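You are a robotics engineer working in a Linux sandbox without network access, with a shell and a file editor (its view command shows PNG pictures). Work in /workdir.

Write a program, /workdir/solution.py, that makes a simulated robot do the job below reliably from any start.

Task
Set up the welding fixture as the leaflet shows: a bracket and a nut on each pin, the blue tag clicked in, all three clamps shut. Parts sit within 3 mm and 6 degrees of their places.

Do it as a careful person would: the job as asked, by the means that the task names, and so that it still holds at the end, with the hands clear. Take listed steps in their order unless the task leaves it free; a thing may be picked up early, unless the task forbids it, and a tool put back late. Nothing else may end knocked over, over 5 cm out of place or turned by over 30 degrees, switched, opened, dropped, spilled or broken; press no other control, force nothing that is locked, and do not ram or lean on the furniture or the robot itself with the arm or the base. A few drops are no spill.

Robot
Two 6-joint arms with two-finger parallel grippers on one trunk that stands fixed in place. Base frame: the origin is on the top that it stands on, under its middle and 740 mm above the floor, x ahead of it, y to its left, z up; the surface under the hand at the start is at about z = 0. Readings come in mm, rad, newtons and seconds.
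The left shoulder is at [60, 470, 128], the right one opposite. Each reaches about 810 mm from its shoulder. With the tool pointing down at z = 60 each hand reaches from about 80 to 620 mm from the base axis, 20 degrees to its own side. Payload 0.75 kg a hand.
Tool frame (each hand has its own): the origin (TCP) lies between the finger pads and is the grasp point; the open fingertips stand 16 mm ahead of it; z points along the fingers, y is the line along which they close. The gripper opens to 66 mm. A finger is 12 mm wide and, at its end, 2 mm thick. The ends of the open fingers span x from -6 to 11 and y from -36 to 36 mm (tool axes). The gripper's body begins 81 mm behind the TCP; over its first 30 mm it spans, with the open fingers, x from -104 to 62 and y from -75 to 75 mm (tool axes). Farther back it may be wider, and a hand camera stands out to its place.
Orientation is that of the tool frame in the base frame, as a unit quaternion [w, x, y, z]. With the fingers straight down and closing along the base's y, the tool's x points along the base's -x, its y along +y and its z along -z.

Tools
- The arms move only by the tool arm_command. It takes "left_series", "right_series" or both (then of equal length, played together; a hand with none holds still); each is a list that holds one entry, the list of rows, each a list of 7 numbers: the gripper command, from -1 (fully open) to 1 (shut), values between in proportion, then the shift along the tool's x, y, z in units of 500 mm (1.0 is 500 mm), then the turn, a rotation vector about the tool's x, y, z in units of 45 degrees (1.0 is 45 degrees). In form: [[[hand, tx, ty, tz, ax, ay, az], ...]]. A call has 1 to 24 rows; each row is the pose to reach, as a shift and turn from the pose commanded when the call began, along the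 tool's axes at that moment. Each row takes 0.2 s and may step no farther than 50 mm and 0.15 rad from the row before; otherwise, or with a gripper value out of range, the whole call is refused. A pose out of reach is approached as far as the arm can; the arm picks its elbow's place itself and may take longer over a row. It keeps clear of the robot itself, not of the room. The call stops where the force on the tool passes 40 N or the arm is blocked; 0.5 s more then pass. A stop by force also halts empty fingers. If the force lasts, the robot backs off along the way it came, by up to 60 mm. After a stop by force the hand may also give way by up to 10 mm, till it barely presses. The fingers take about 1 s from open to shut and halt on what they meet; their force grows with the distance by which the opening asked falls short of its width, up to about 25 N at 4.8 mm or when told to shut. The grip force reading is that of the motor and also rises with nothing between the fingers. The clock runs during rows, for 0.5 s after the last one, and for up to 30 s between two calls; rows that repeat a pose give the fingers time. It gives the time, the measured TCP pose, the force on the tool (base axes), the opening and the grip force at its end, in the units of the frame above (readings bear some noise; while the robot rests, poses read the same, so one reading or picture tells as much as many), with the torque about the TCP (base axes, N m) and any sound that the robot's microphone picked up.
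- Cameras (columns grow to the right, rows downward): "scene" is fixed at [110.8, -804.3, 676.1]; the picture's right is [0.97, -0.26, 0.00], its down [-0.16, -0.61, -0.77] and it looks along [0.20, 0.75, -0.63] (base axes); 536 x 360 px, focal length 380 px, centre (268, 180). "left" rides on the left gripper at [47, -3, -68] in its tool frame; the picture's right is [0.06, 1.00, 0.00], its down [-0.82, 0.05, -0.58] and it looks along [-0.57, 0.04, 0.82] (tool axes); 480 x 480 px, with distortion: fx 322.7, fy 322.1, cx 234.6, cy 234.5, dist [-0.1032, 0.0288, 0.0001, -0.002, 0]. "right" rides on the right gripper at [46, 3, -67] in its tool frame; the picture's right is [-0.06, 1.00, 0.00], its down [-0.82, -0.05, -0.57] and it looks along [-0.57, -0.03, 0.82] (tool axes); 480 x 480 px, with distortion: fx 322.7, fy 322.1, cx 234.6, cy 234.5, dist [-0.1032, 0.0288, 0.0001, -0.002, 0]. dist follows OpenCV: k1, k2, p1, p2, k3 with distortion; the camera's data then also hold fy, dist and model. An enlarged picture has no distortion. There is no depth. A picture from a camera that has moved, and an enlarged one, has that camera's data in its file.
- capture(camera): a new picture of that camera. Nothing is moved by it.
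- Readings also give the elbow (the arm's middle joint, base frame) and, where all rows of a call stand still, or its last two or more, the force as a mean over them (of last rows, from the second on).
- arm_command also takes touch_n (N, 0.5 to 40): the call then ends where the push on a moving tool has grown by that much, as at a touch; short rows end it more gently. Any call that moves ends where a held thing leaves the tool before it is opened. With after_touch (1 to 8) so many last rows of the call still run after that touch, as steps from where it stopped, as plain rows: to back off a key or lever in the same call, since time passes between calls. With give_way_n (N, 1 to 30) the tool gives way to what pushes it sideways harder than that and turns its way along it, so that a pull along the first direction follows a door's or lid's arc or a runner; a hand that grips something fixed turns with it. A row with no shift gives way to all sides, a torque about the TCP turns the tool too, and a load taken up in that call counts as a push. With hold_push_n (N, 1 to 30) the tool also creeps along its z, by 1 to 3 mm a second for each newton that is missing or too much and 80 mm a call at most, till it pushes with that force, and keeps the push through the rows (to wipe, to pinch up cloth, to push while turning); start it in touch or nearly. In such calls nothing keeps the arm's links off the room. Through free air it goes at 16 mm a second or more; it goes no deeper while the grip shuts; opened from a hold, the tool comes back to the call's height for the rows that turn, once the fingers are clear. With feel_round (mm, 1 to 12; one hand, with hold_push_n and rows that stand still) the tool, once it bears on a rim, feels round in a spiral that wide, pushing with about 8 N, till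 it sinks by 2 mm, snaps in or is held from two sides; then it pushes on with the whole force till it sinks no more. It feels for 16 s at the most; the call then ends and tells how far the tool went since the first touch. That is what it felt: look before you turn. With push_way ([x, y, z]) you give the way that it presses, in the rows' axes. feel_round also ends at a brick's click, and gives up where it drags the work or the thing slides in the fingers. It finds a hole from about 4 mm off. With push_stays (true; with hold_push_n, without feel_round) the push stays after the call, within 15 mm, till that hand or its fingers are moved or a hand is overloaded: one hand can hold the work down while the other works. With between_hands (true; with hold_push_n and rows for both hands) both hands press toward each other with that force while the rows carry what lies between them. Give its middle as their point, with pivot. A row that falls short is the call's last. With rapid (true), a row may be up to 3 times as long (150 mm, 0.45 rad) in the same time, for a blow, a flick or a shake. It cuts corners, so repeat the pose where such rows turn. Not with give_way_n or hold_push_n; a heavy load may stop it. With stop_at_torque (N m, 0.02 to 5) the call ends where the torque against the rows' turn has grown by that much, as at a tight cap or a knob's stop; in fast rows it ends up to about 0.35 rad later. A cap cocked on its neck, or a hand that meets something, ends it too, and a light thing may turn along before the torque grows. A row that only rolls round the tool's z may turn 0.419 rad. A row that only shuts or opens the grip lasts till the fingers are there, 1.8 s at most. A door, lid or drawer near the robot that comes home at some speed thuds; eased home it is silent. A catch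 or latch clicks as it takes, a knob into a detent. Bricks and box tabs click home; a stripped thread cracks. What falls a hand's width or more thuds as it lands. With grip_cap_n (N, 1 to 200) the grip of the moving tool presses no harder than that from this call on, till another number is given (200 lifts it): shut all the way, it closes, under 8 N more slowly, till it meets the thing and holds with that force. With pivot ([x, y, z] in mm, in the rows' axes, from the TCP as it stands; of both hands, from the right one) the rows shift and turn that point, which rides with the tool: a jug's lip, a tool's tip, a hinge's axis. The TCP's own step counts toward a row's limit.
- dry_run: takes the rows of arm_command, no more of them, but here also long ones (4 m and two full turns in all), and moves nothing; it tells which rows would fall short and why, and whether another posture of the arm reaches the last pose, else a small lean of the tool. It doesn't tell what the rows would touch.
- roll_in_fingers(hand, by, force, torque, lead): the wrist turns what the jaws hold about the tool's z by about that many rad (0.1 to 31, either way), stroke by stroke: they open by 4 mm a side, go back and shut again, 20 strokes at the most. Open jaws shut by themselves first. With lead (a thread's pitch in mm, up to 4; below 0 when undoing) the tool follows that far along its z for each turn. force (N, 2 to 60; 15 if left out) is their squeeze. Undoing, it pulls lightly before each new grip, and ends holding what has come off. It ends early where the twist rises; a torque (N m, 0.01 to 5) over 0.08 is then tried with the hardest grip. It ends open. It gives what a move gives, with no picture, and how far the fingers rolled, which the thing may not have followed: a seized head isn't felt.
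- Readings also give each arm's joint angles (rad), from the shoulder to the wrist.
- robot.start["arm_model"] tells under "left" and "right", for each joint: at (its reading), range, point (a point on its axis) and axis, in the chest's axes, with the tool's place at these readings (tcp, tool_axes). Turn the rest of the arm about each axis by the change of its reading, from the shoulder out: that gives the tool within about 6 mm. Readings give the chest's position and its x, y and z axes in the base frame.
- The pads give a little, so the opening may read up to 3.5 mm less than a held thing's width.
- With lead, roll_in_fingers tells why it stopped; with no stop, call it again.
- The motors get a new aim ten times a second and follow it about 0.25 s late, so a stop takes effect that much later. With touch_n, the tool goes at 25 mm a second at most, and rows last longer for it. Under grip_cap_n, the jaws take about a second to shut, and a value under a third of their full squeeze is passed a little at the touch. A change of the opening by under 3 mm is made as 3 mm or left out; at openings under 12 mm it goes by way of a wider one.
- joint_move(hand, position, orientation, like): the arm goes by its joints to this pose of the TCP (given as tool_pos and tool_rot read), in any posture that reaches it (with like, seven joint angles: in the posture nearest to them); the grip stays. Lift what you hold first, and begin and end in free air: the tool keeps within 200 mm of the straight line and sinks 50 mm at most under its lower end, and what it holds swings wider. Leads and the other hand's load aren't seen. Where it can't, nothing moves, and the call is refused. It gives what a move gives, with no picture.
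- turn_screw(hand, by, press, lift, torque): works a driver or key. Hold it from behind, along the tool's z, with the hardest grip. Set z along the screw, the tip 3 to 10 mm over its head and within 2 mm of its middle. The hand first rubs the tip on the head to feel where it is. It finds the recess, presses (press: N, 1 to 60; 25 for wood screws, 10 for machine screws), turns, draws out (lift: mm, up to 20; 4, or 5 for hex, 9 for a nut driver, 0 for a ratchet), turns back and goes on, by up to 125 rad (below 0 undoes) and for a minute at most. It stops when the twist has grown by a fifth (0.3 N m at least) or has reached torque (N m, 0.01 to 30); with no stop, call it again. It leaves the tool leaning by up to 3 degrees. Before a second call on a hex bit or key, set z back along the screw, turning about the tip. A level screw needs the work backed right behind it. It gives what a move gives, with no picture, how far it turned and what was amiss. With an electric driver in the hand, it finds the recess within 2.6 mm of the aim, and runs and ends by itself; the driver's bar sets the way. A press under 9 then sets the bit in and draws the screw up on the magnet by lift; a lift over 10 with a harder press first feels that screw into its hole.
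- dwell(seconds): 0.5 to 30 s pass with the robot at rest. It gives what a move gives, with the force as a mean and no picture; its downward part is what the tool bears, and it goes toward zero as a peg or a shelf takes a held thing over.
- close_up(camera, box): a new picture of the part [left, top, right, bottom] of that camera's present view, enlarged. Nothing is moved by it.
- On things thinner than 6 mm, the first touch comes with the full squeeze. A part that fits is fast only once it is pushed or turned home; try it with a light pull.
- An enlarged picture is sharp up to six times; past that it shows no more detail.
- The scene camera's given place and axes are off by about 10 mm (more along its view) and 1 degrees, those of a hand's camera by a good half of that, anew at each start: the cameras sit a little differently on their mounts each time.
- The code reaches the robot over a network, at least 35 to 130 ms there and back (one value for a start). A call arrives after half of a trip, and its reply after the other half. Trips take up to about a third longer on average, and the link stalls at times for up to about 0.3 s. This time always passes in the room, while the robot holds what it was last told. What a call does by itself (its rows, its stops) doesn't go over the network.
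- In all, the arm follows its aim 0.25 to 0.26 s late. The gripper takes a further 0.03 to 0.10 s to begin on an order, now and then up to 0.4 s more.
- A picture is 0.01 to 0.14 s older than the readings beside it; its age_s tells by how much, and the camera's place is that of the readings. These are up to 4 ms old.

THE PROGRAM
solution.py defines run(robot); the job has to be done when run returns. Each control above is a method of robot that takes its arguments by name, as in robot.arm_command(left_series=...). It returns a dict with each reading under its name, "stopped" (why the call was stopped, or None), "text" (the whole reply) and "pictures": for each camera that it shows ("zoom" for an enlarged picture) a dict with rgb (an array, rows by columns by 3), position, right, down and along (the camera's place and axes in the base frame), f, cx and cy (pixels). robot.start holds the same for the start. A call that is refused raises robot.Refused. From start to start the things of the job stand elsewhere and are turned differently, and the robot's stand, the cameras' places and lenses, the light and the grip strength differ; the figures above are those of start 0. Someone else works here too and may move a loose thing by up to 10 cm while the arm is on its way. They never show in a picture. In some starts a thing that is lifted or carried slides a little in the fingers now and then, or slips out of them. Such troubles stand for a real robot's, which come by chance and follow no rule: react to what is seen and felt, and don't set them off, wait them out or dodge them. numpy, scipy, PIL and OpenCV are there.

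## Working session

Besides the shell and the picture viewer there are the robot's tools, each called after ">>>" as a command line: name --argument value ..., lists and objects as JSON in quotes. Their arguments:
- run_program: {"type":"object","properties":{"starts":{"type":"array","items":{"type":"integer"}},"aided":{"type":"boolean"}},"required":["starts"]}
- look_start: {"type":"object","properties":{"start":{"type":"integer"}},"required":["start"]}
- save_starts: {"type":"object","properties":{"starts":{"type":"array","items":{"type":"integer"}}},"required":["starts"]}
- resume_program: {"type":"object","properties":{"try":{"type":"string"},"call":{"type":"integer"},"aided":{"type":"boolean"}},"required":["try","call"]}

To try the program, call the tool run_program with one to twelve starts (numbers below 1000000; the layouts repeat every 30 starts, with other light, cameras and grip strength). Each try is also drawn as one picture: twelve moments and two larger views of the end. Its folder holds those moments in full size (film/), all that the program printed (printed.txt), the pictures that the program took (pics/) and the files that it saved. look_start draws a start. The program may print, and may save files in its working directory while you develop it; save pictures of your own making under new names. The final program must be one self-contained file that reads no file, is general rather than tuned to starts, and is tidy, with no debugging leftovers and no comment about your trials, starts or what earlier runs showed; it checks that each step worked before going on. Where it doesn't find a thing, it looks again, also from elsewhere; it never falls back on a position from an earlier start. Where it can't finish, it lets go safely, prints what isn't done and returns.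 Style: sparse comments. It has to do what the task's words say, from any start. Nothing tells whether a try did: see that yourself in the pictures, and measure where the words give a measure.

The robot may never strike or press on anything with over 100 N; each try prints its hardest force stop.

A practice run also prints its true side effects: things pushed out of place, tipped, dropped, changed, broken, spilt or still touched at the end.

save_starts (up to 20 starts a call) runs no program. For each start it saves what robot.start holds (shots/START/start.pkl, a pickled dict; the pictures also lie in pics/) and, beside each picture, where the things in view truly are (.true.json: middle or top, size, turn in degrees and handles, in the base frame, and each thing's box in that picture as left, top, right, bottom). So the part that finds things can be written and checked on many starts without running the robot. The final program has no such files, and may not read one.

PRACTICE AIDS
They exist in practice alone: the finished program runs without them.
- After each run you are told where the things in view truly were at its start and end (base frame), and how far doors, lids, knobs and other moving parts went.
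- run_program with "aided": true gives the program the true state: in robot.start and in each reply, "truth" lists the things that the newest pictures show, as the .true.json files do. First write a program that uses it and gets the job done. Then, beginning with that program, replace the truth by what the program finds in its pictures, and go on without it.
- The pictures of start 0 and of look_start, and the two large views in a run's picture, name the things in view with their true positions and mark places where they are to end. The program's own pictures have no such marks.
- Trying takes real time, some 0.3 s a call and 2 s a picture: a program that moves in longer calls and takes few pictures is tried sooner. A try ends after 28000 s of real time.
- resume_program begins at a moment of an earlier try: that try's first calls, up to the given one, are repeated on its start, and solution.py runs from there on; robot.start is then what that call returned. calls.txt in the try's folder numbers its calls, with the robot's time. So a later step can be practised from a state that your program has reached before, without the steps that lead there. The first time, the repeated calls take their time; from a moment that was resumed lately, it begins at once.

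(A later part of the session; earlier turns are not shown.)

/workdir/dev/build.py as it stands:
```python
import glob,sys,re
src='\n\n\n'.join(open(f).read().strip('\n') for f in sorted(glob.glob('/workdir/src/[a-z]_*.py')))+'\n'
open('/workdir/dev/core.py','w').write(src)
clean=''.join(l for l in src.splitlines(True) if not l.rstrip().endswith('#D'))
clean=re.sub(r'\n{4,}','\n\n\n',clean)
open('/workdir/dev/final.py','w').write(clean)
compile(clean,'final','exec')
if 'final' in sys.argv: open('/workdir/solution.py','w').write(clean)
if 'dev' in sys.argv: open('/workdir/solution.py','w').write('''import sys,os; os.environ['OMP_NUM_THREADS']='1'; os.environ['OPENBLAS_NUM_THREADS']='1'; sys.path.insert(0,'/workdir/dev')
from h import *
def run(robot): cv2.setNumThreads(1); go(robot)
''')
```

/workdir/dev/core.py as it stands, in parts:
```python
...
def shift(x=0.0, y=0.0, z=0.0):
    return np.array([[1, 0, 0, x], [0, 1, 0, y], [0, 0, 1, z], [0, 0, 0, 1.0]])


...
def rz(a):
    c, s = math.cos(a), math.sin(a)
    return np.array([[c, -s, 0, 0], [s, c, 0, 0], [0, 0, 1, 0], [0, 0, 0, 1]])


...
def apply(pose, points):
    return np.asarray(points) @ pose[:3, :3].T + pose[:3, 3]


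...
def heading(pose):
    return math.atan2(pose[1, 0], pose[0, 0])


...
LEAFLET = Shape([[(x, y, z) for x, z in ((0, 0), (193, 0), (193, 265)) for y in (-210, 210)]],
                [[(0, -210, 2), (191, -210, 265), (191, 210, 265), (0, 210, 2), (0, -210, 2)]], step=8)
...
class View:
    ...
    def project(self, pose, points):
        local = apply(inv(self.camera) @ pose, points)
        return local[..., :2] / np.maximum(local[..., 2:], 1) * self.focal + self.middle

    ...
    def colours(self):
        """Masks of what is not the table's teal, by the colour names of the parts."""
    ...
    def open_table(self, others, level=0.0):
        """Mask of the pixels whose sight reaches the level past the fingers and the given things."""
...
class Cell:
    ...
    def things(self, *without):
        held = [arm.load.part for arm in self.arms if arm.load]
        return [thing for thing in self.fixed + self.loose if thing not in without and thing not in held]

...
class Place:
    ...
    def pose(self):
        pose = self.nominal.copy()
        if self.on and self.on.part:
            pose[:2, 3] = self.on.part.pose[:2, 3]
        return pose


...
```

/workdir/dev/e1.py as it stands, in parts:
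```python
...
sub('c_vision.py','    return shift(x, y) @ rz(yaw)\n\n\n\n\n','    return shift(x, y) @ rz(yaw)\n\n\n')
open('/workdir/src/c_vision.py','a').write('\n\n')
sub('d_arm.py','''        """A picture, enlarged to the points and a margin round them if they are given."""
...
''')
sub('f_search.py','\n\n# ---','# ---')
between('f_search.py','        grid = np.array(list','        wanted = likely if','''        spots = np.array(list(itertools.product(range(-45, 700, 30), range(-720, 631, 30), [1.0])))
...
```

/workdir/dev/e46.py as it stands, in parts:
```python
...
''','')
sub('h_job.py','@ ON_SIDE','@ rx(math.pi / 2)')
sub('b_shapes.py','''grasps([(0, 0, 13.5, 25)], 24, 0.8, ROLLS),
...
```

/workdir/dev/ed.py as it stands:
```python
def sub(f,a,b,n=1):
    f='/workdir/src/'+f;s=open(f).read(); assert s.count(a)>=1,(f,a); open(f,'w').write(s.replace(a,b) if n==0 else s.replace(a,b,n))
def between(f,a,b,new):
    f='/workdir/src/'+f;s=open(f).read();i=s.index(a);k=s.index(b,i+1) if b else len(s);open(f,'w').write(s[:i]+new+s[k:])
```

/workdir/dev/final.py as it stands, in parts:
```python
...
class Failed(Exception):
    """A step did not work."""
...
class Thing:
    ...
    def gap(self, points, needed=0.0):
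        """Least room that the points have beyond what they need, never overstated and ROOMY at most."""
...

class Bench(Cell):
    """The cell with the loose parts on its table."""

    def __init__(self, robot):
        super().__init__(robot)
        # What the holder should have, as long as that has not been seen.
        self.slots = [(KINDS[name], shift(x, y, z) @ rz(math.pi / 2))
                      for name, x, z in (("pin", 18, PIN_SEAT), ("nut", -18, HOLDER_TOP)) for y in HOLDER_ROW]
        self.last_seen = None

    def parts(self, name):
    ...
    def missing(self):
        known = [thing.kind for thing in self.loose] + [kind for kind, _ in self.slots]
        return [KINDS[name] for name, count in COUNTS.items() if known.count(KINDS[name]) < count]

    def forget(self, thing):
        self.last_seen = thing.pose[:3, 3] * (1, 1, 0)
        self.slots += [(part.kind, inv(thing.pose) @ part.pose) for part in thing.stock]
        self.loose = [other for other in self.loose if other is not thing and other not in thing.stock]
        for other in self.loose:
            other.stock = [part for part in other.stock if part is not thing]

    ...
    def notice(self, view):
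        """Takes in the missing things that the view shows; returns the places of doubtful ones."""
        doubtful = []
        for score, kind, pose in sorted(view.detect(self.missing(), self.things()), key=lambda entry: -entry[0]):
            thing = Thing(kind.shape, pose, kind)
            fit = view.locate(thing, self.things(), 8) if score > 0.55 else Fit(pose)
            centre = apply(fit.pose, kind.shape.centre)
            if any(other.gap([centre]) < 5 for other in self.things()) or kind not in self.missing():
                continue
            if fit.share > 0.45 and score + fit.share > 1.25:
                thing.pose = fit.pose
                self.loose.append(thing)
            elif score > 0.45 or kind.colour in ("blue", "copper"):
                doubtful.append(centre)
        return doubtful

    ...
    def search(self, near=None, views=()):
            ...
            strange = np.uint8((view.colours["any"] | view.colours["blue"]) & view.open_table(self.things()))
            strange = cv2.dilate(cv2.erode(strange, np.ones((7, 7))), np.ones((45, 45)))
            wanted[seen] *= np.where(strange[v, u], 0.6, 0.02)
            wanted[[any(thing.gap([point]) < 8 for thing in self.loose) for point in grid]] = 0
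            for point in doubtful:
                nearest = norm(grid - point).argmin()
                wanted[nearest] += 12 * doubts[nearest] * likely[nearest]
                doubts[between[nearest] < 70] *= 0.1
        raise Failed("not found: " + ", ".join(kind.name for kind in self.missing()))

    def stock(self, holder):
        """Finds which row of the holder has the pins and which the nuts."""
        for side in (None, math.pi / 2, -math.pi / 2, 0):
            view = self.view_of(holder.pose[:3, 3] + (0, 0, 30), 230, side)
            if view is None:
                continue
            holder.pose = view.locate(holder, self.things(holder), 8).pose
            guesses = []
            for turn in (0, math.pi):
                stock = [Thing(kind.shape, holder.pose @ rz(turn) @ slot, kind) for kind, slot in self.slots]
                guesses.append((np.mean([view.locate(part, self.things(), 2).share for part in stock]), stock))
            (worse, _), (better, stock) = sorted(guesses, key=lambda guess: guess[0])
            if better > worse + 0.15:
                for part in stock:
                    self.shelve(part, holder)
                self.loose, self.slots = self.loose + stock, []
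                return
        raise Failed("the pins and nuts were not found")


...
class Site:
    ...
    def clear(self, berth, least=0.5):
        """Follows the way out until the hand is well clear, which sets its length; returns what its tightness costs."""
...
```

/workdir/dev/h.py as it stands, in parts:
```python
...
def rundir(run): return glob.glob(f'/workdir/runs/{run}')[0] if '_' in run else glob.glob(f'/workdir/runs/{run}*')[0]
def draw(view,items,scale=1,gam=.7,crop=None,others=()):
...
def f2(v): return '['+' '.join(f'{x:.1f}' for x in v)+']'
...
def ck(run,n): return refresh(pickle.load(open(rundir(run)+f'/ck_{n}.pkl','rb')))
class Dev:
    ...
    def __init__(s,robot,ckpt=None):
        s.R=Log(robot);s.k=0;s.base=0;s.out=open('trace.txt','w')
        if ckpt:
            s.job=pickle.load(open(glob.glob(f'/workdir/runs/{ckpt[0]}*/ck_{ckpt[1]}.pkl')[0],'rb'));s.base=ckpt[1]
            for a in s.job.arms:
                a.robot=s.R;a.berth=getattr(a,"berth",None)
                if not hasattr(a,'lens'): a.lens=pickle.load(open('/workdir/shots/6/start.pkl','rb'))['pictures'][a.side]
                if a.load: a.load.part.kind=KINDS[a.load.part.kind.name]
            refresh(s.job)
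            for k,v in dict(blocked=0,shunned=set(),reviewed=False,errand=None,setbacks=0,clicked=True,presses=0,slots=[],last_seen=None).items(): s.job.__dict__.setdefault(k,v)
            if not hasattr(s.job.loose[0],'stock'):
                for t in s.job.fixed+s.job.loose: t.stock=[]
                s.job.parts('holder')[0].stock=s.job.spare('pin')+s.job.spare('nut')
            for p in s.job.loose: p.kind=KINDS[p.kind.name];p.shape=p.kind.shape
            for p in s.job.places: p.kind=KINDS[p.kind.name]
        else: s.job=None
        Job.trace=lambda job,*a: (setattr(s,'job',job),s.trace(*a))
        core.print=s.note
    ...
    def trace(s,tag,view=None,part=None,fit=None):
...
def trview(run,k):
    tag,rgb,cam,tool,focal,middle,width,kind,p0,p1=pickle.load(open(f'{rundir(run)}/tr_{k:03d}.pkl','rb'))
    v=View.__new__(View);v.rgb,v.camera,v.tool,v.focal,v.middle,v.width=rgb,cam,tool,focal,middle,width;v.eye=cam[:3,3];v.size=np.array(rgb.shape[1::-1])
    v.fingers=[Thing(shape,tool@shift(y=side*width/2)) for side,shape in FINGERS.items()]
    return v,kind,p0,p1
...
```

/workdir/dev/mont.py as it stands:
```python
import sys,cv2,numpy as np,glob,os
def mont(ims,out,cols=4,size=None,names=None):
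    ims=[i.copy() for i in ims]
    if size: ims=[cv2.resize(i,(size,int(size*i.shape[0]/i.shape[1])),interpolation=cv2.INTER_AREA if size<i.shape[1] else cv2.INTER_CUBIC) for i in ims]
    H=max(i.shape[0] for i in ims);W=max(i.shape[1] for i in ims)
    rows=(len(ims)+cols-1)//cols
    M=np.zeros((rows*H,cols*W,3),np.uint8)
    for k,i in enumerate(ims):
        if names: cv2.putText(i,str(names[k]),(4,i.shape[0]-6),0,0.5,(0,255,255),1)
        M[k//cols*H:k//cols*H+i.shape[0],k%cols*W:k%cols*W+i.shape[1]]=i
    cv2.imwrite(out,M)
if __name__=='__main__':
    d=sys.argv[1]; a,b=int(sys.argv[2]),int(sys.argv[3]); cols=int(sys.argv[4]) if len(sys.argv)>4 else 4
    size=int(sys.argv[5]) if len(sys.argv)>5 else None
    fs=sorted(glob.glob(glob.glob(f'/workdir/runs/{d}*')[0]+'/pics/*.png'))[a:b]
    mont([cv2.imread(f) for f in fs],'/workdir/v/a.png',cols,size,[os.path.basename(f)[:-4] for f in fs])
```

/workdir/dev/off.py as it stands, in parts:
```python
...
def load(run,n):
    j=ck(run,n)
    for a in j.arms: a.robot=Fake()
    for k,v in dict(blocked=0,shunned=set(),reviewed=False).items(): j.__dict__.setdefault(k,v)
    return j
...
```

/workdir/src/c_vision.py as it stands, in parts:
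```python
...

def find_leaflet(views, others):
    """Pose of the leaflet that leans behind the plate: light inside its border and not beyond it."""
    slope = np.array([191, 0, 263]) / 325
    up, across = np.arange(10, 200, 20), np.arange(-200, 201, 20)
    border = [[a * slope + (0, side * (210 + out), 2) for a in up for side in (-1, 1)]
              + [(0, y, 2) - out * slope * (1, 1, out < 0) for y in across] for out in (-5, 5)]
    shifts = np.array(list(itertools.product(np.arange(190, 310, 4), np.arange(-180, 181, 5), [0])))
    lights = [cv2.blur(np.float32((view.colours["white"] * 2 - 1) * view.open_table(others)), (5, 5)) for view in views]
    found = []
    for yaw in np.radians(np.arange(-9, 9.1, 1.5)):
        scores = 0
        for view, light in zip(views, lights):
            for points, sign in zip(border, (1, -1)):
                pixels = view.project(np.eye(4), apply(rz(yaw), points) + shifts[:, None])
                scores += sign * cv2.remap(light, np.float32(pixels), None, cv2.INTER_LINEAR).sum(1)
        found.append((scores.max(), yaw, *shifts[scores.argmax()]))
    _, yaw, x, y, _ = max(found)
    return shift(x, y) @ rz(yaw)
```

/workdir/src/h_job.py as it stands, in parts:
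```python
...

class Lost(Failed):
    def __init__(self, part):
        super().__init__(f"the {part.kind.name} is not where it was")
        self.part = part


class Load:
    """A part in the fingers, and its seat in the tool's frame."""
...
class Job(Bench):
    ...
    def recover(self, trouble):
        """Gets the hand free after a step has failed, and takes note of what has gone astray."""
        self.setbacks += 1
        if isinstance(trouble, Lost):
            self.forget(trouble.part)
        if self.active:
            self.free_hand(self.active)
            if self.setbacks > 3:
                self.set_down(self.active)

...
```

View /workdir/v/a.png

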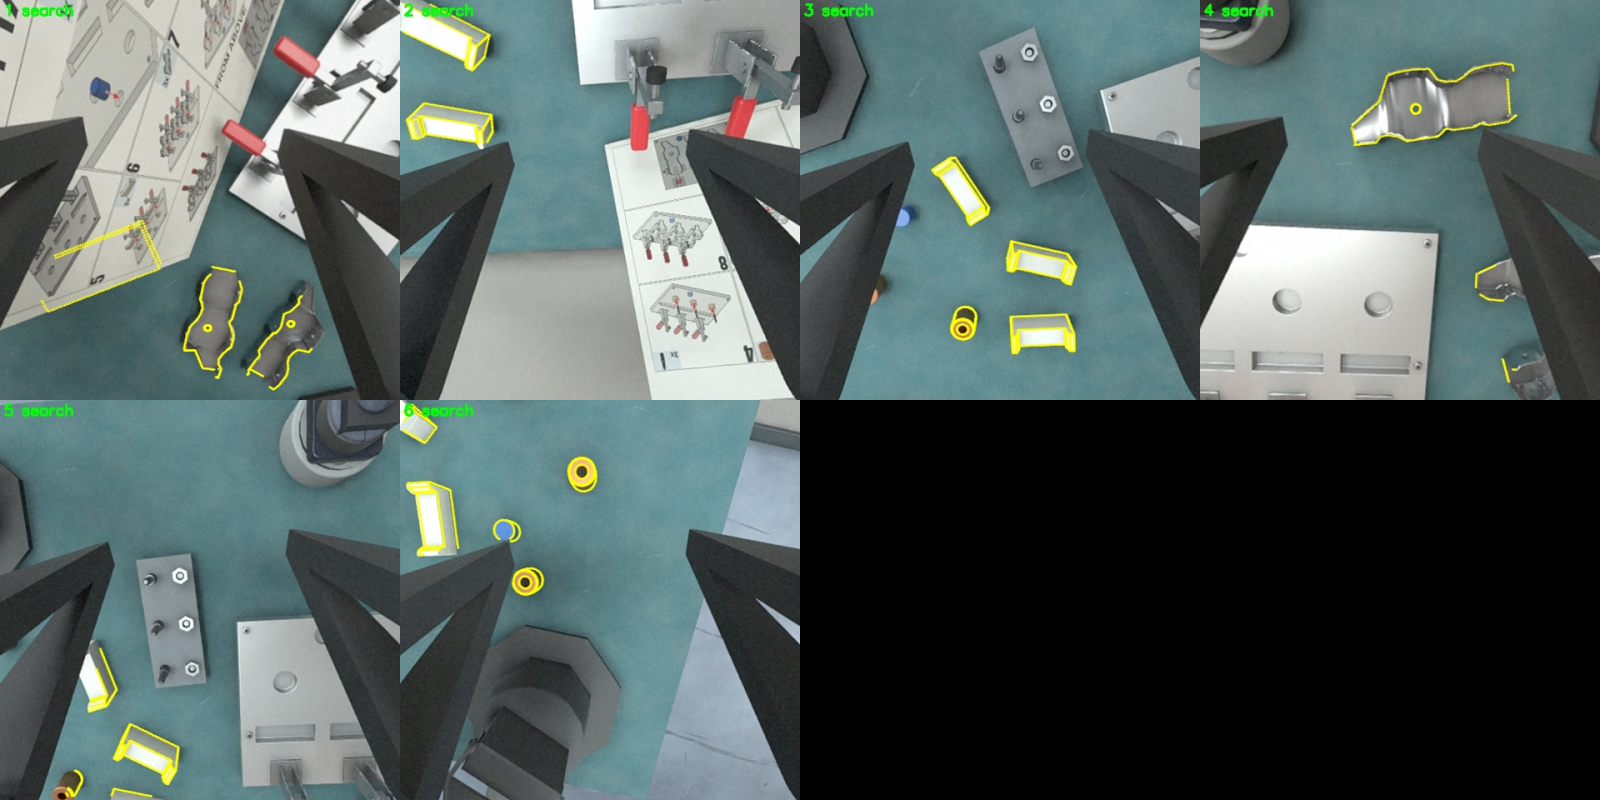

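```bash
cd /workdir/dev; python3 - <<'E'
from h import *
import json
for s in range(30):
    for f in glob.glob(f'/workdir/shots/{s}/**/*.true.json',recursive=True):
        d=json.load(open(f));d=d if isinstance(d,list) else d.get('things',d)
        L=[t for t in d if 'leaflet' in str(t.get('name',''))] if isinstance(d,list) else None
        P=[t for t in d if 'plate' in str(t.get('name','')) or 'fixture' in str(t.get('name',''))] if isinstance(d,list) else None
        if L: print(s,{k:v for k,v in L[0].items() if k not in('box','name')},[p.get('middle') for p in P]);break
j=ck('047_start47',101)
vs=[trview('047_start47',k)[0] for k in (1,2)]
print(f2(j.leaflet.pose[:3,3]),np.degrees(heading(j.leaflet.pose)))
ims=[draw(v,[(LEAFLET,j.leaflet.pose,(0,0,255))]) for v in vs]
ims+=[cv2.cvtColor(np.uint8(v.colours['white']*200+v.open_table(j.things(j.leaflet))*55),cv2.COLOR_GRAY2BGR) for v in vs]
mont(ims,'/workdir/v/a.png',4,480)
E
```

```text
21 {'centre': [597.0, -104.0, 133.0], 'size': [420.0, 193.0, 265.0], 'yaw': -89.0, 'tilt': 0, 'foot_top_z': [0.0, 265.0]} []
23 {'centre': [525.0, -86.0, 133.0], 'size': [420.0, 193.0, 265.0], 'yaw': -87.0, 'tilt': 0, 'foot_top_z': [0.0, 265.0]} []
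27 {'centre': [643.0, 11.0, 133.0], 'size': [420.0, 193.0, 265.0], 'yaw': -91.0, 'tilt': 0, 'foot_top_z': [0.0, 265.0]} []
[202.0 70.0 0.0] 9.0
```

View /workdir/v/a.png

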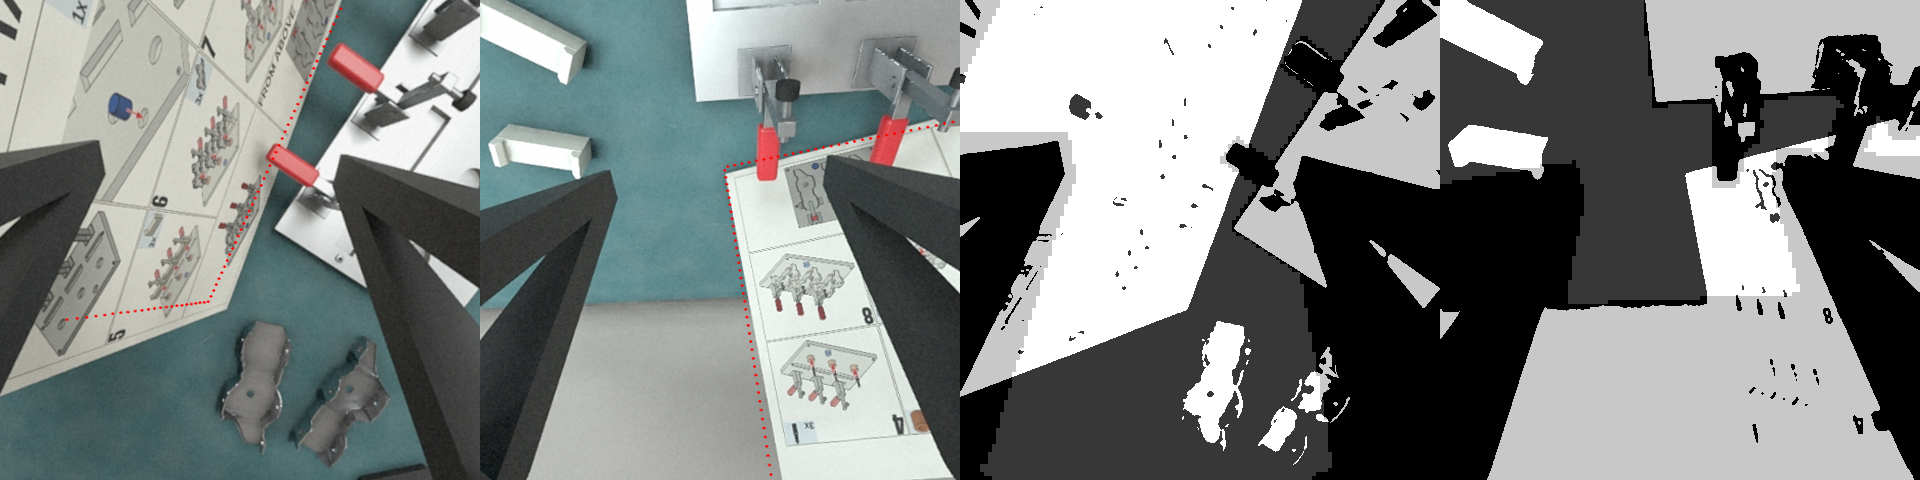

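```bash
cd /workdir/dev; python3 - <<'E'
from h import *
import re,os
def fl(views, others,yaws,xs,ys):
    slope = np.array([191, 0, 263]) / 325
    up, across = np.arange(10, 200, 20), np.arange(-200, 201, 20)
    border = [[a * slope + (0, side * (210 + out), 2) for a in up for side in (-1, 1)]
              + [(0, y, 2) - out * slope * (1, 1, out < 0) for y in across] for out in (-5, 5)]
    shifts = np.array(list(itertools.product(xs, ys, [0])))
    lights = [cv2.blur(np.float32((view.colours["white"] * 2 - 1) * view.open_table(others)), (5, 5)) for view in views]
    found = []
    for yaw in np.radians(yaws):
        scores = 0
        for view, light in zip(views, lights):
            for points, sign in zip(border, (1, -1)):
                pixels = view.project(np.eye(4), apply(rz(yaw), points) + shifts[:, None])
                scores += sign * cv2.remap(light, np.float32(pixels), None, cv2.INTER_LINEAR).sum(1)
        found.append((scores.max(), np.degrees(yaw), *shifts[scores.argmax()]))
    return max(found)
for d in sorted(glob.glob('/workdir/runs/04[1267]_*'),key=lambda d:int(d.split('start')[1])%30):
    run=os.path.basename(d)
    try:
        n=[int(l.split()[0]) for l in open(d+'/trace.txt') if 'ckpt' in l][1];j=ck(run,n)
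        vs=[trview(run,k)[0] for k in (1,2)]
        r=fl(vs,j.things(j.leaflet),np.arange(-21,21.1,1.5),np.arange(166,340,4),np.arange(-220,221,5))
        print(run[2:],int(run.split('start')[1])%30,j.leaflet.pose[:2,3],round(np.degrees(heading(j.leaflet.pose)),1),'->',np.round(r[:4],1),end=' | ' if 0 else '\n')
    except Exception as e: print(run,e)
E
```

```text
7_start30 0 [266. -25.] 1.5 -> [ 55.4   1.5 266.  -25. ]
1_start0 0 [266. -30.] 1.5 -> [ 53.6   1.5 266.  -30. ]
6_start1 1 [270. -25.] 0.0 -> [ 72.9   0.  270.  -25. ]
6_start2 2 [226. -35.] 3.0 -> [ 72.8   3.  226.  -35. ]
1_start2 2 [226. -35.] 3.0 -> [ 72.8   3.  226.  -35. ]
6_start3 3 [258.  85.] -1.5 -> [ 52.3  -1.5 258.   85. ]
6_start4 4 [250. -80.] -4.5 -> [ 74.8  -4.5 250.  -80. ]
6_start5 5 [222. -40.] 9.0 -> [ 66.4   9.  222.  -40. ]
1_start6 6 [266.  15.] 0.0 -> [ 72.5   0.  266.   15. ]
7_start36 6 [266.  15.] 1.5 -> [ 57.8   1.5 266.   15. ]
6_start7 7 [250.  50.] 3.0 -> [ 51.9   3.  250.   50. ]
7_start38 8 [218.  60.] -1.5 -> [ 72.   -1.5 218.   60. ]
1_start8 8 [218.  60.] -1.5 -> [ 67.7  -1.5 218.   60. ]
1_start9 9 [194. -65.] -3.0 -> [ 60.8  -3.  194.  -65. ]
6_start9 9 [194. -65.] -3.0 -> [ 65.5  -3.  194.  -65. ]
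1_start10 10 [274.   0.] 0.0 -> [ 77.5   0.  274.    0. ]
6_start10 10 [274.  -5.] 0.0 -> [ 61.2   0.  274.   -5. ]
1_start11 11 [262.  70.] -1.5 -> [ 46.3  -1.5 262.   70. ]
7_start41 11 [262. 105.] -1.5 -> [ 53.7  -1.5 262.  105. ]
7_start42 12 [242. -45.] -4.5 -> [ 80.6  -4.5 242.  -45. ]
1_start12 12 [242. -45.] -4.5 -> [ 63.   -4.5 242.  -45. ]
7_start43 13 [242. -50.] -3.0 -> [ 61.2  -3.  242.  -50. ]
1_start13 13 [242. -50.] -3.0 -> [ 78.7  -3.  242.  -50. ]
7_start44 14 [262.  90.] -1.5 -> [ 70.9  -1.5 262.   90. ]
1_start14 14 [262.  85.] -1.5 -> [ 66.5  -1.5 262.   85. ]
1_start15 15 [242.   5.] 3.0 -> [ 83.3   3.  242.    5. ]
6_start15 15 [242.   0.] 3.0 -> [ 85.5   3.  242.    0. ]
7_start46 16 [254.  15.] -6.0 -> [ 49.7  -6.  254.   15. ]
1_start16 16 [254.  15.] -4.5 -> [ 70.4  -4.5 254.   15. ]
7_start47 17 [202.  70.] 9.0 -> [ 55.9  13.5 194.   65. ]
2_start17 17 [202.  70.] 9.0 -> [ 67.8  13.5 194.   65. ]
7_start48 18 [262. -15.] 1.5 -> [ 62.4   1.5 262.  -15. ]
2_start18 18 [262. -15.] 1.5 -> [ 58.7   1.5 262.  -15. ]
2_start19 19 [246.  25.] -4.5 -> [ 52.9  -4.5 246.   25. ]
2_start20 20 [226. -25.] 1.5 -> [ 77.8   1.5 226.  -25. ]
6_start20 20 [226. -25.] 1.5 -> [ 79.7   1.5 226.  -25. ]
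2_start21 21 [254. -55.] 1.5 -> [ 79.8   1.5 254.  -55. ]
7_start51 21 [254. -60.] 1.5 -> [ 68.2   1.5 254.  -60. ]
7_start52 22 [266. -10.] 1.5 -> [ 72.8   1.5 266.  -10. ]
2_start22 22 [266.  -5.] 1.5 -> [ 85.4   1.5 266.   -5. ]
2_start23 23 [234. -95.] 3.0 -> [ 64.9   3.  234.  -95. ]
6_start23 23 [234. -95.] 3.0 -> [ 62.6   3.  234.  -95. ]
2_start24 24 [258. -40.] 0.0 -> [ 61.8   0.  258.  -40. ]
2_start25 25 [250. -10.] -1.5 -> [ 63.8  -1.5 250.  -10. ]
2_start26 26 [262.   5.] 1.5 -> [ 68.6   1.5 262.    5. ]
6_start27 27 [250.  10.] -1.5 -> [ 77.   -1.5 250.   10. ]
2_start27 27 [250.  10.] -1.5 -> [ 72.3  -1.5 250.   10. ]
2_start28 28 [230. -50.] 4.5 -> [ 71.5   4.5 230.  -50. ]
```

```bash
cd /workdir/dev; python3 - <<'E'
from h import *
ims=[]
for run in ('041_start11','047_start41','047_start46','046_start3'):
    n=[int(l.split()[0]) for l in open(rundir(run)+'/trace.txt') if 'ckpt' in l][1];j=ck(run,n)
    ims+=[draw(trview(run,k)[0],[(LEAFLET,j.leaflet.pose,(0,0,255))]) for k in (1,2)]
mont(ims,'/workdir/v/a.png',4,400)
E
```

```text
(no output)
```

View /workdir/v/a.png

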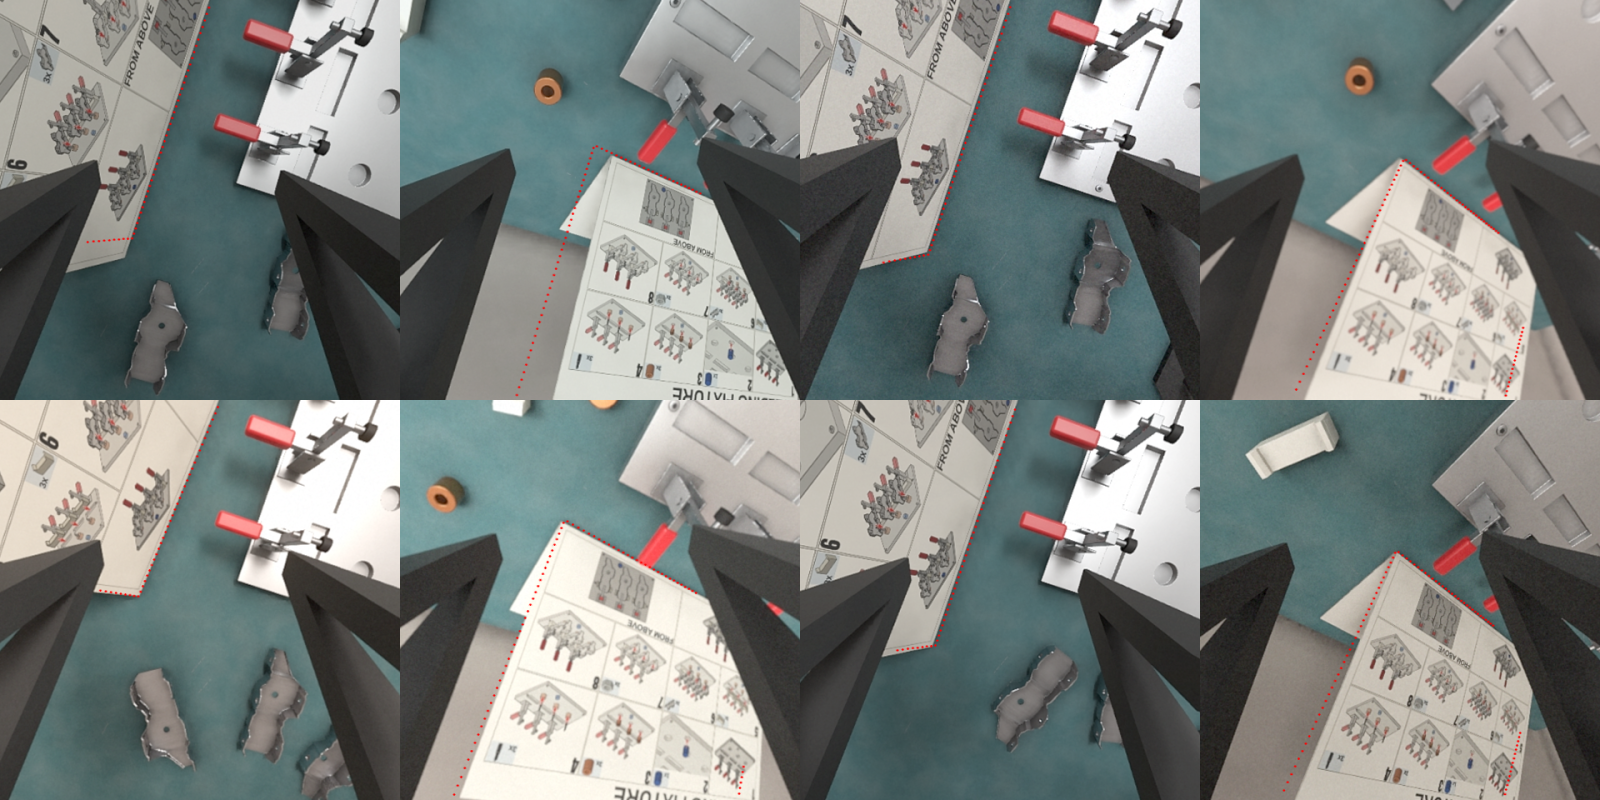

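```bash
cd /workdir/dev; python3 - <<'E'
from ed import *
s=open('/workdir/src/c_vision.py').read();i=s.index('def find_leaflet')
s=s[:i]+'''def find_leaflet(views, others):
    """Pose of the leaflet's wedge behind the plate: light inside its outline and not beyond it."""
    slope = np.array([191, 0, 263]) / 325
    up, across = np.arange(10, 200, 20), np.arange(-200, 201, 20)
    borders = [np.array([a * slope + (0, side * (210 + out), 2) for a in up for side in (-1, 1)]
                        + [(0, y, 2) - out * slope * (1, 1, out < 0) for y in across]) for out in (-5, 5)]
    shifts = np.array(list(itertools.product(np.arange(170, 320, 4), np.arange(-180, 181, 5), [0])))
    lights = [cv2.blur(np.float32((view.colours["white"] * 2 - 1) * view.open_table(others)), (5, 5)) for view in views]
    found = []
    for yaw in np.radians(np.arange(-21, 21.1, 1.5)):
        scores = 0
        for (view, light), (border, sign) in itertools.product(zip(views, lights), zip(borders, (1, -1))):
            pixels = [view.project(rz(0), apply(rz(yaw), edge) + shifts[:, None]) for edge in (border, border * (1, 1, 0))]
            scores += sign * np.minimum(*(cv2.remap(light, np.float32(p), None, cv2.INTER_LINEAR) for p in pixels)).sum(1)
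        found.append((scores.max(), yaw, *shifts[scores.argmax()]))
    _, yaw, x, y, _ = max(found)
    return shift(x, y) @ rz(yaw)
'''.replace('rz(0)','np.eye(4)')
open('/workdir/src/c_vision.py','w').write(s)
E
python3 build.py; python3 - <<'E'
from h import *
import os
out=[]
for d in sorted(glob.glob('/workdir/runs/04[1267]_*'),key=lambda d:int(d.split('start')[1])%30):
    run=os.path.basename(d)
    n=[int(l.split()[0]) for l in open(d+'/trace.txt') if 'ckpt' in l][1];j=ck(run,n)
    vs=[trview(run,k)[0] for k in (1,2)];t=time.time()
    P=find_leaflet(vs,j.things(j.leaflet));d=P[:2,3]-j.leaflet.pose[:2,3]
    out.append(f"{int(run.split('start')[1])%30}:{P[0,3]:.0f},{P[1,3]:.0f},{np.degrees(heading(P)):.0f}({d[0]:.0f},{d[1]:.0f})")
print(*out,time.time()-t)
E
```

```text
0:270,-30,3(4,-5) 0:270,-30,3(4,0) 1:270,-30,0(0,-5) 2:226,-35,3(0,0) 2:226,-35,3(0,0) 3:258,85,-2(0,0) 4:250,-85,-4(0,-5) 5:222,-40,9(0,0) 6:266,15,0(0,0) 6:266,15,2(0,0) 7:254,45,4(4,-5) 8:218,60,-3(0,0) 8:218,60,-3(0,0) 9:194,-65,-3(0,0) 9:194,-65,-3(0,0) 10:274,0,0(0,0) 10:274,0,0(0,5) 11:266,100,-2(4,30) 11:266,100,-2(4,-5) 12:242,-45,-4(0,0) 12:242,-45,-4(0,0) 13:242,-50,-3(0,0) 13:242,-50,-3(0,0) 14:262,95,-2(0,5) 14:262,90,-2(0,5) 15:242,10,3(0,5) 15:242,0,3(0,0) 16:254,10,-4(0,-5) 16:254,15,-4(0,0) 17:194,65,14(-8,-5) 17:194,65,14(-8,-5) 18:262,-15,2(0,0) 18:262,-15,2(0,0) 19:246,25,-4(0,0) 20:226,-25,2(0,0) 20:226,-25,2(0,0) 21:254,-55,2(0,0) 21:254,-60,2(0,0) 22:266,-10,2(0,0) 22:266,-5,2(0,0) 23:234,-95,3(0,0) 23:234,-95,3(0,0) 24:258,-40,0(0,0) 25:250,-15,-2(0,-5) 26:262,0,2(0,-5) 27:250,10,-2(0,0) 27:250,10,-2(0,0) 28:230,-50,4(0,0) 1.9406154155731201
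```

```bash
cd /workdir/runs; sh(){ awk -v a=$2 -v b=$3 '$1>=a && $1<=b' $1/trace.txt | grep -v -E "ckpt" | cut -c1-140; }; echo 41; sh 047_start41 262 300; echo 51; sh 047_start51 170 200;  sh 047_start51 622 700 | head -40
```

```text
41
263 #39 take electrode l [0.8 0.1 0.4 -0.0 0.0 -0.0] 179 0.99 0.98 x3.4
263   proud 0.5156143618743515
263 move pin left True 1.94 36
267 #40 take holder l [-0.1 -0.5 0.0 -0.0 0.0 -0.1] 25 1.00 1.00 x1.0
269 #41 take pin l [-0.0 0.2 0.6 -0.0 0.0 -0.0] 130 0.97 0.96 x2.9
272 #42 take pin l [-0.2 0.1 0.0 -0.0 0.0 -0.0] 127 0.95 0.98 x2.1
273   land [-0.5 -1.3 3.7] [1.7 -3.0 3.4]
274   land [-0.2 -0.0 -3.6] [-1.2 2.4 1.8]
275   land [0.4 -1.4 2.7] [1.6 -3.1 3.3]
276   land [0.1 2.4 -3.9] [2.1 -4.5 1.9]
277   land [1.7 -0.3 5.2] [0.8 -2.5 3.3]
277 trouble: the fingers did not get round the pin
280 move pin left True 2.03 36
284 #43 take holder l [0.5 0.7 0.2 -0.0 -0.0 0.0] 31 1.00 1.00 x1.2
286 #44 take pin l [0.0 0.3 0.1 0.0 0.0 -0.0] 128 1.00 0.94 x4.9
289 #45 take pin l [-0.1 0.0 0.1 0.0 0.0 -0.0] 127 0.99 0.93 x5.0
290   land [0.3 0.2 0.5] [1.2 -2.5 3.5]
291   grip pin [-0.3 0.4 0.3 0.1 -0.1 -0.3] 7.4
296 #46 load pin l [-0.4 0.0 0.6 0.0 0.2 -0.0] 99 1.00 1.00 x4.4
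296 #47 under electrode l [0.9 -0.6 -0.0 0.0 0.0 -0.0] 24 1.00 0.34 x4.4
297   land [0.2 0.8 -0.1] [1.2 -1.5 3.1]
299 #48 load pin l [-0.1 -0.2 -0.3 -0.0 0.1 -0.1] 99 0.99 1.00 x4.1
299 #49 under electrode l [-0.1 0.0 -0.0 0.0 0.0 0.0] 24 0.96 0.60 x4.1
299   over [0.2 0.7 36.6]
300   press 5 [0.0 0.0] [-0.2 -0.6 -4.5] [0.8 -1.0 4.0]
51
172 #20 search r ['electrode']
176 #21 search l ['electrode']
180 #22 search l ['electrode']
183 #23 search l ['electrode']
183 trouble: no free way
188 #24 search l ['electrode']
193 #25 search r ['electrode']
197 #26 search r []
200 stock 0.42 0.82
200 move tag right False 3.38 38
623 move bracket left True 0.28 9
627 #122 take bracket l [-0.5 -1.1 0.2 -0.0 0.0 1.4] 163 0.87 1.00 x1.5
630 #123 take bracket l [-0.0 0.2 0.2 -0.0 -0.0 -0.2] 181 0.90 0.99 x1.4
631   land [1.0 -1.5 -0.1] [-1.4 -0.0 4.2]
632   land [0.6 -1.7 -0.3] [-1.3 -0.2 4.3]
633   grip bracket [0.8 -1.6 -0.2 -0.1 0.1 0.1] 56.1
637 #124 load bracket l [-5.9 0.0 -14.4 0.1 19.6 -0.1] 181 0.59 1.00 x1.0
637 #125 under pin l [0.0 0.0 0.0 0.0 0.0 0.0] 0 0.00 1.00 x1.0
637 trouble: the bracket has slid too far in the fingers
641 #126 load bracket l [-0.5 -0.3 0.4 0.1 -0.2 -0.2] 182 0.58 1.00 x1.0
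644 #127 load bracket l [-1.4 -0.3 1.2 0.7 3.6 -1.6] 179 0.60 0.99 x1.0
644 trouble: the bracket has slid too far in the fingers
648 #128 load bracket l [0.1 -1.8 0.1 0.7 -0.1 -1.6] 178 0.86 0.99 x1.0
648 trouble: there is no place to set the bracket down
651 #129 load bracket l [-0.1 -0.3 0.2 -0.0 -0.2 -0.2] 178 0.85 0.99 x1.0
651 trouble: there is no place to set the bracket down
660 #130 search l []
660 move bracket left True 0.02 0
664 #131 take bracket l [0.2 2.0 0.1 -0.0 0.0 -1.0] 232 0.84 0.98 x1.3
667 #132 take bracket l [0.2 -0.1 0.0 -0.0 0.0 0.1] 229 0.86 0.98 x1.2
668   land [0.6 0.2 1.1] [-0.4 -0.7 3.9]
669   grip bracket [-0.3 -0.6 1.1 0.1 0.1 -0.3] 56.1
673 #133 load bracket l [0.7 0.2 0.3 -0.1 -0.4 -0.0] 225 0.76 0.98 x1.0
673 #134 under pin l [0.0 0.0 0.0 0.0 0.0 0.0] 0 0.00 1.00 x1.0
674   land [1.3 1.5 0.7] [0.0 -1.3 1.1]
676 #135 load bracket l [0.1 -0.3 -0.4 -0.0 0.1 -0.1] 225 0.75 0.98 x1.0
676 #136 under pin l [0.0 0.0 0.0 0.0 0.0 0.0] 0 0.00 1.00 x1.0
676   over [1.0 1.9 30.5]
677   press 5 [0.0 0.0] [0.8 0.8 -3.3] [0.9 -1.0 1.0]
678   press 12 [-0.5 -0.6] [0.3 -0.0 -11.1] [1.0 -0.9 1.3]
679   down [0.1 -0.1 -1.1] [0.8 -1.5 7.3]
684 #137 take bracket l [-1.0 0.1 0.1 0.0 0.0 -0.3] 209 0.78 0.99 x1.4
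684   proud 2.0071231287735953
684 move nut right True 0.52 0
689 #138 take holder r [-0.8 1.0 0.4 0.0 -0.0 0.1] 53 1.00 1.00 x1.3
692 #139 take nut r [-0.2 0.4 0.5 0.0 0.0 0.0] 123 0.98 1.00 x4.9
695 #140 take nut r [-0.1 -0.2 0.2 0.0 0.0 -0.1] 117 0.88 1.00 x4.3
696   land [0.5 0.5 -0.3] [1.0 1.7 4.0]
697   grip nut [0.6 -0.4 -0.3 0.0 -0.1 -0.0] 16.1
```

```bash
cd /workdir/dev; python3 - <<'E'
from ed import *
sub('f_search.py','''        self.last_seen = None
''','''        self.last_seen, self.mirages = None, []
''')
sub('f_search.py','''            if any(other.gap([centre]) < 5 for other in self.things()) or kind not in self.missing():
                continue''','''            if (any(other.gap([centre]) < 5 for other in self.things()) or kind not in self.missing()
                    or sum(mirage.kind is kind and mirage.gap([centre]) < 5 for mirage in self.mirages) > 1):
                continue''')
sub('f_search.py','''        raise Failed("not found: "''','''        self.mirages.clear()
        raise Failed("not found: "''')
sub('f_search.py','''        raise Failed("the pins and nuts were not found")''','''        raise Lost(holder)''')
sub('h_job.py','''class Lost(Failed):
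    def __init__(self, part):
        super().__init__(f"the {part.kind.name} is not where it was")
        self.part = part


''','')
sub('f_search.py','''class Bench(Cell):''','''class Lost(Failed):
    def __init__(self, part):
        super().__init__(f"the {part.kind.name} is not where it was")
        self.part = part


class Bench(Cell):''')
sub('h_job.py','''            self.forget(trouble.part)
''','''            self.mirages.append(trouble.part)
            self.forget(trouble.part)
''')
p='/workdir/dev/h.py';s=open(p).read()
s=s.replace("dict(blocked=0,","dict(mirages=[],blocked=0,");open(p,'w').write(s)
E
python3 build.py dev; python3 names.py final.py
```

```text
unused globals ['__doc__', 'run']
attrs never read []
attrs never set []
long lines [199, 948, 1406, 1861] lines 1953
```

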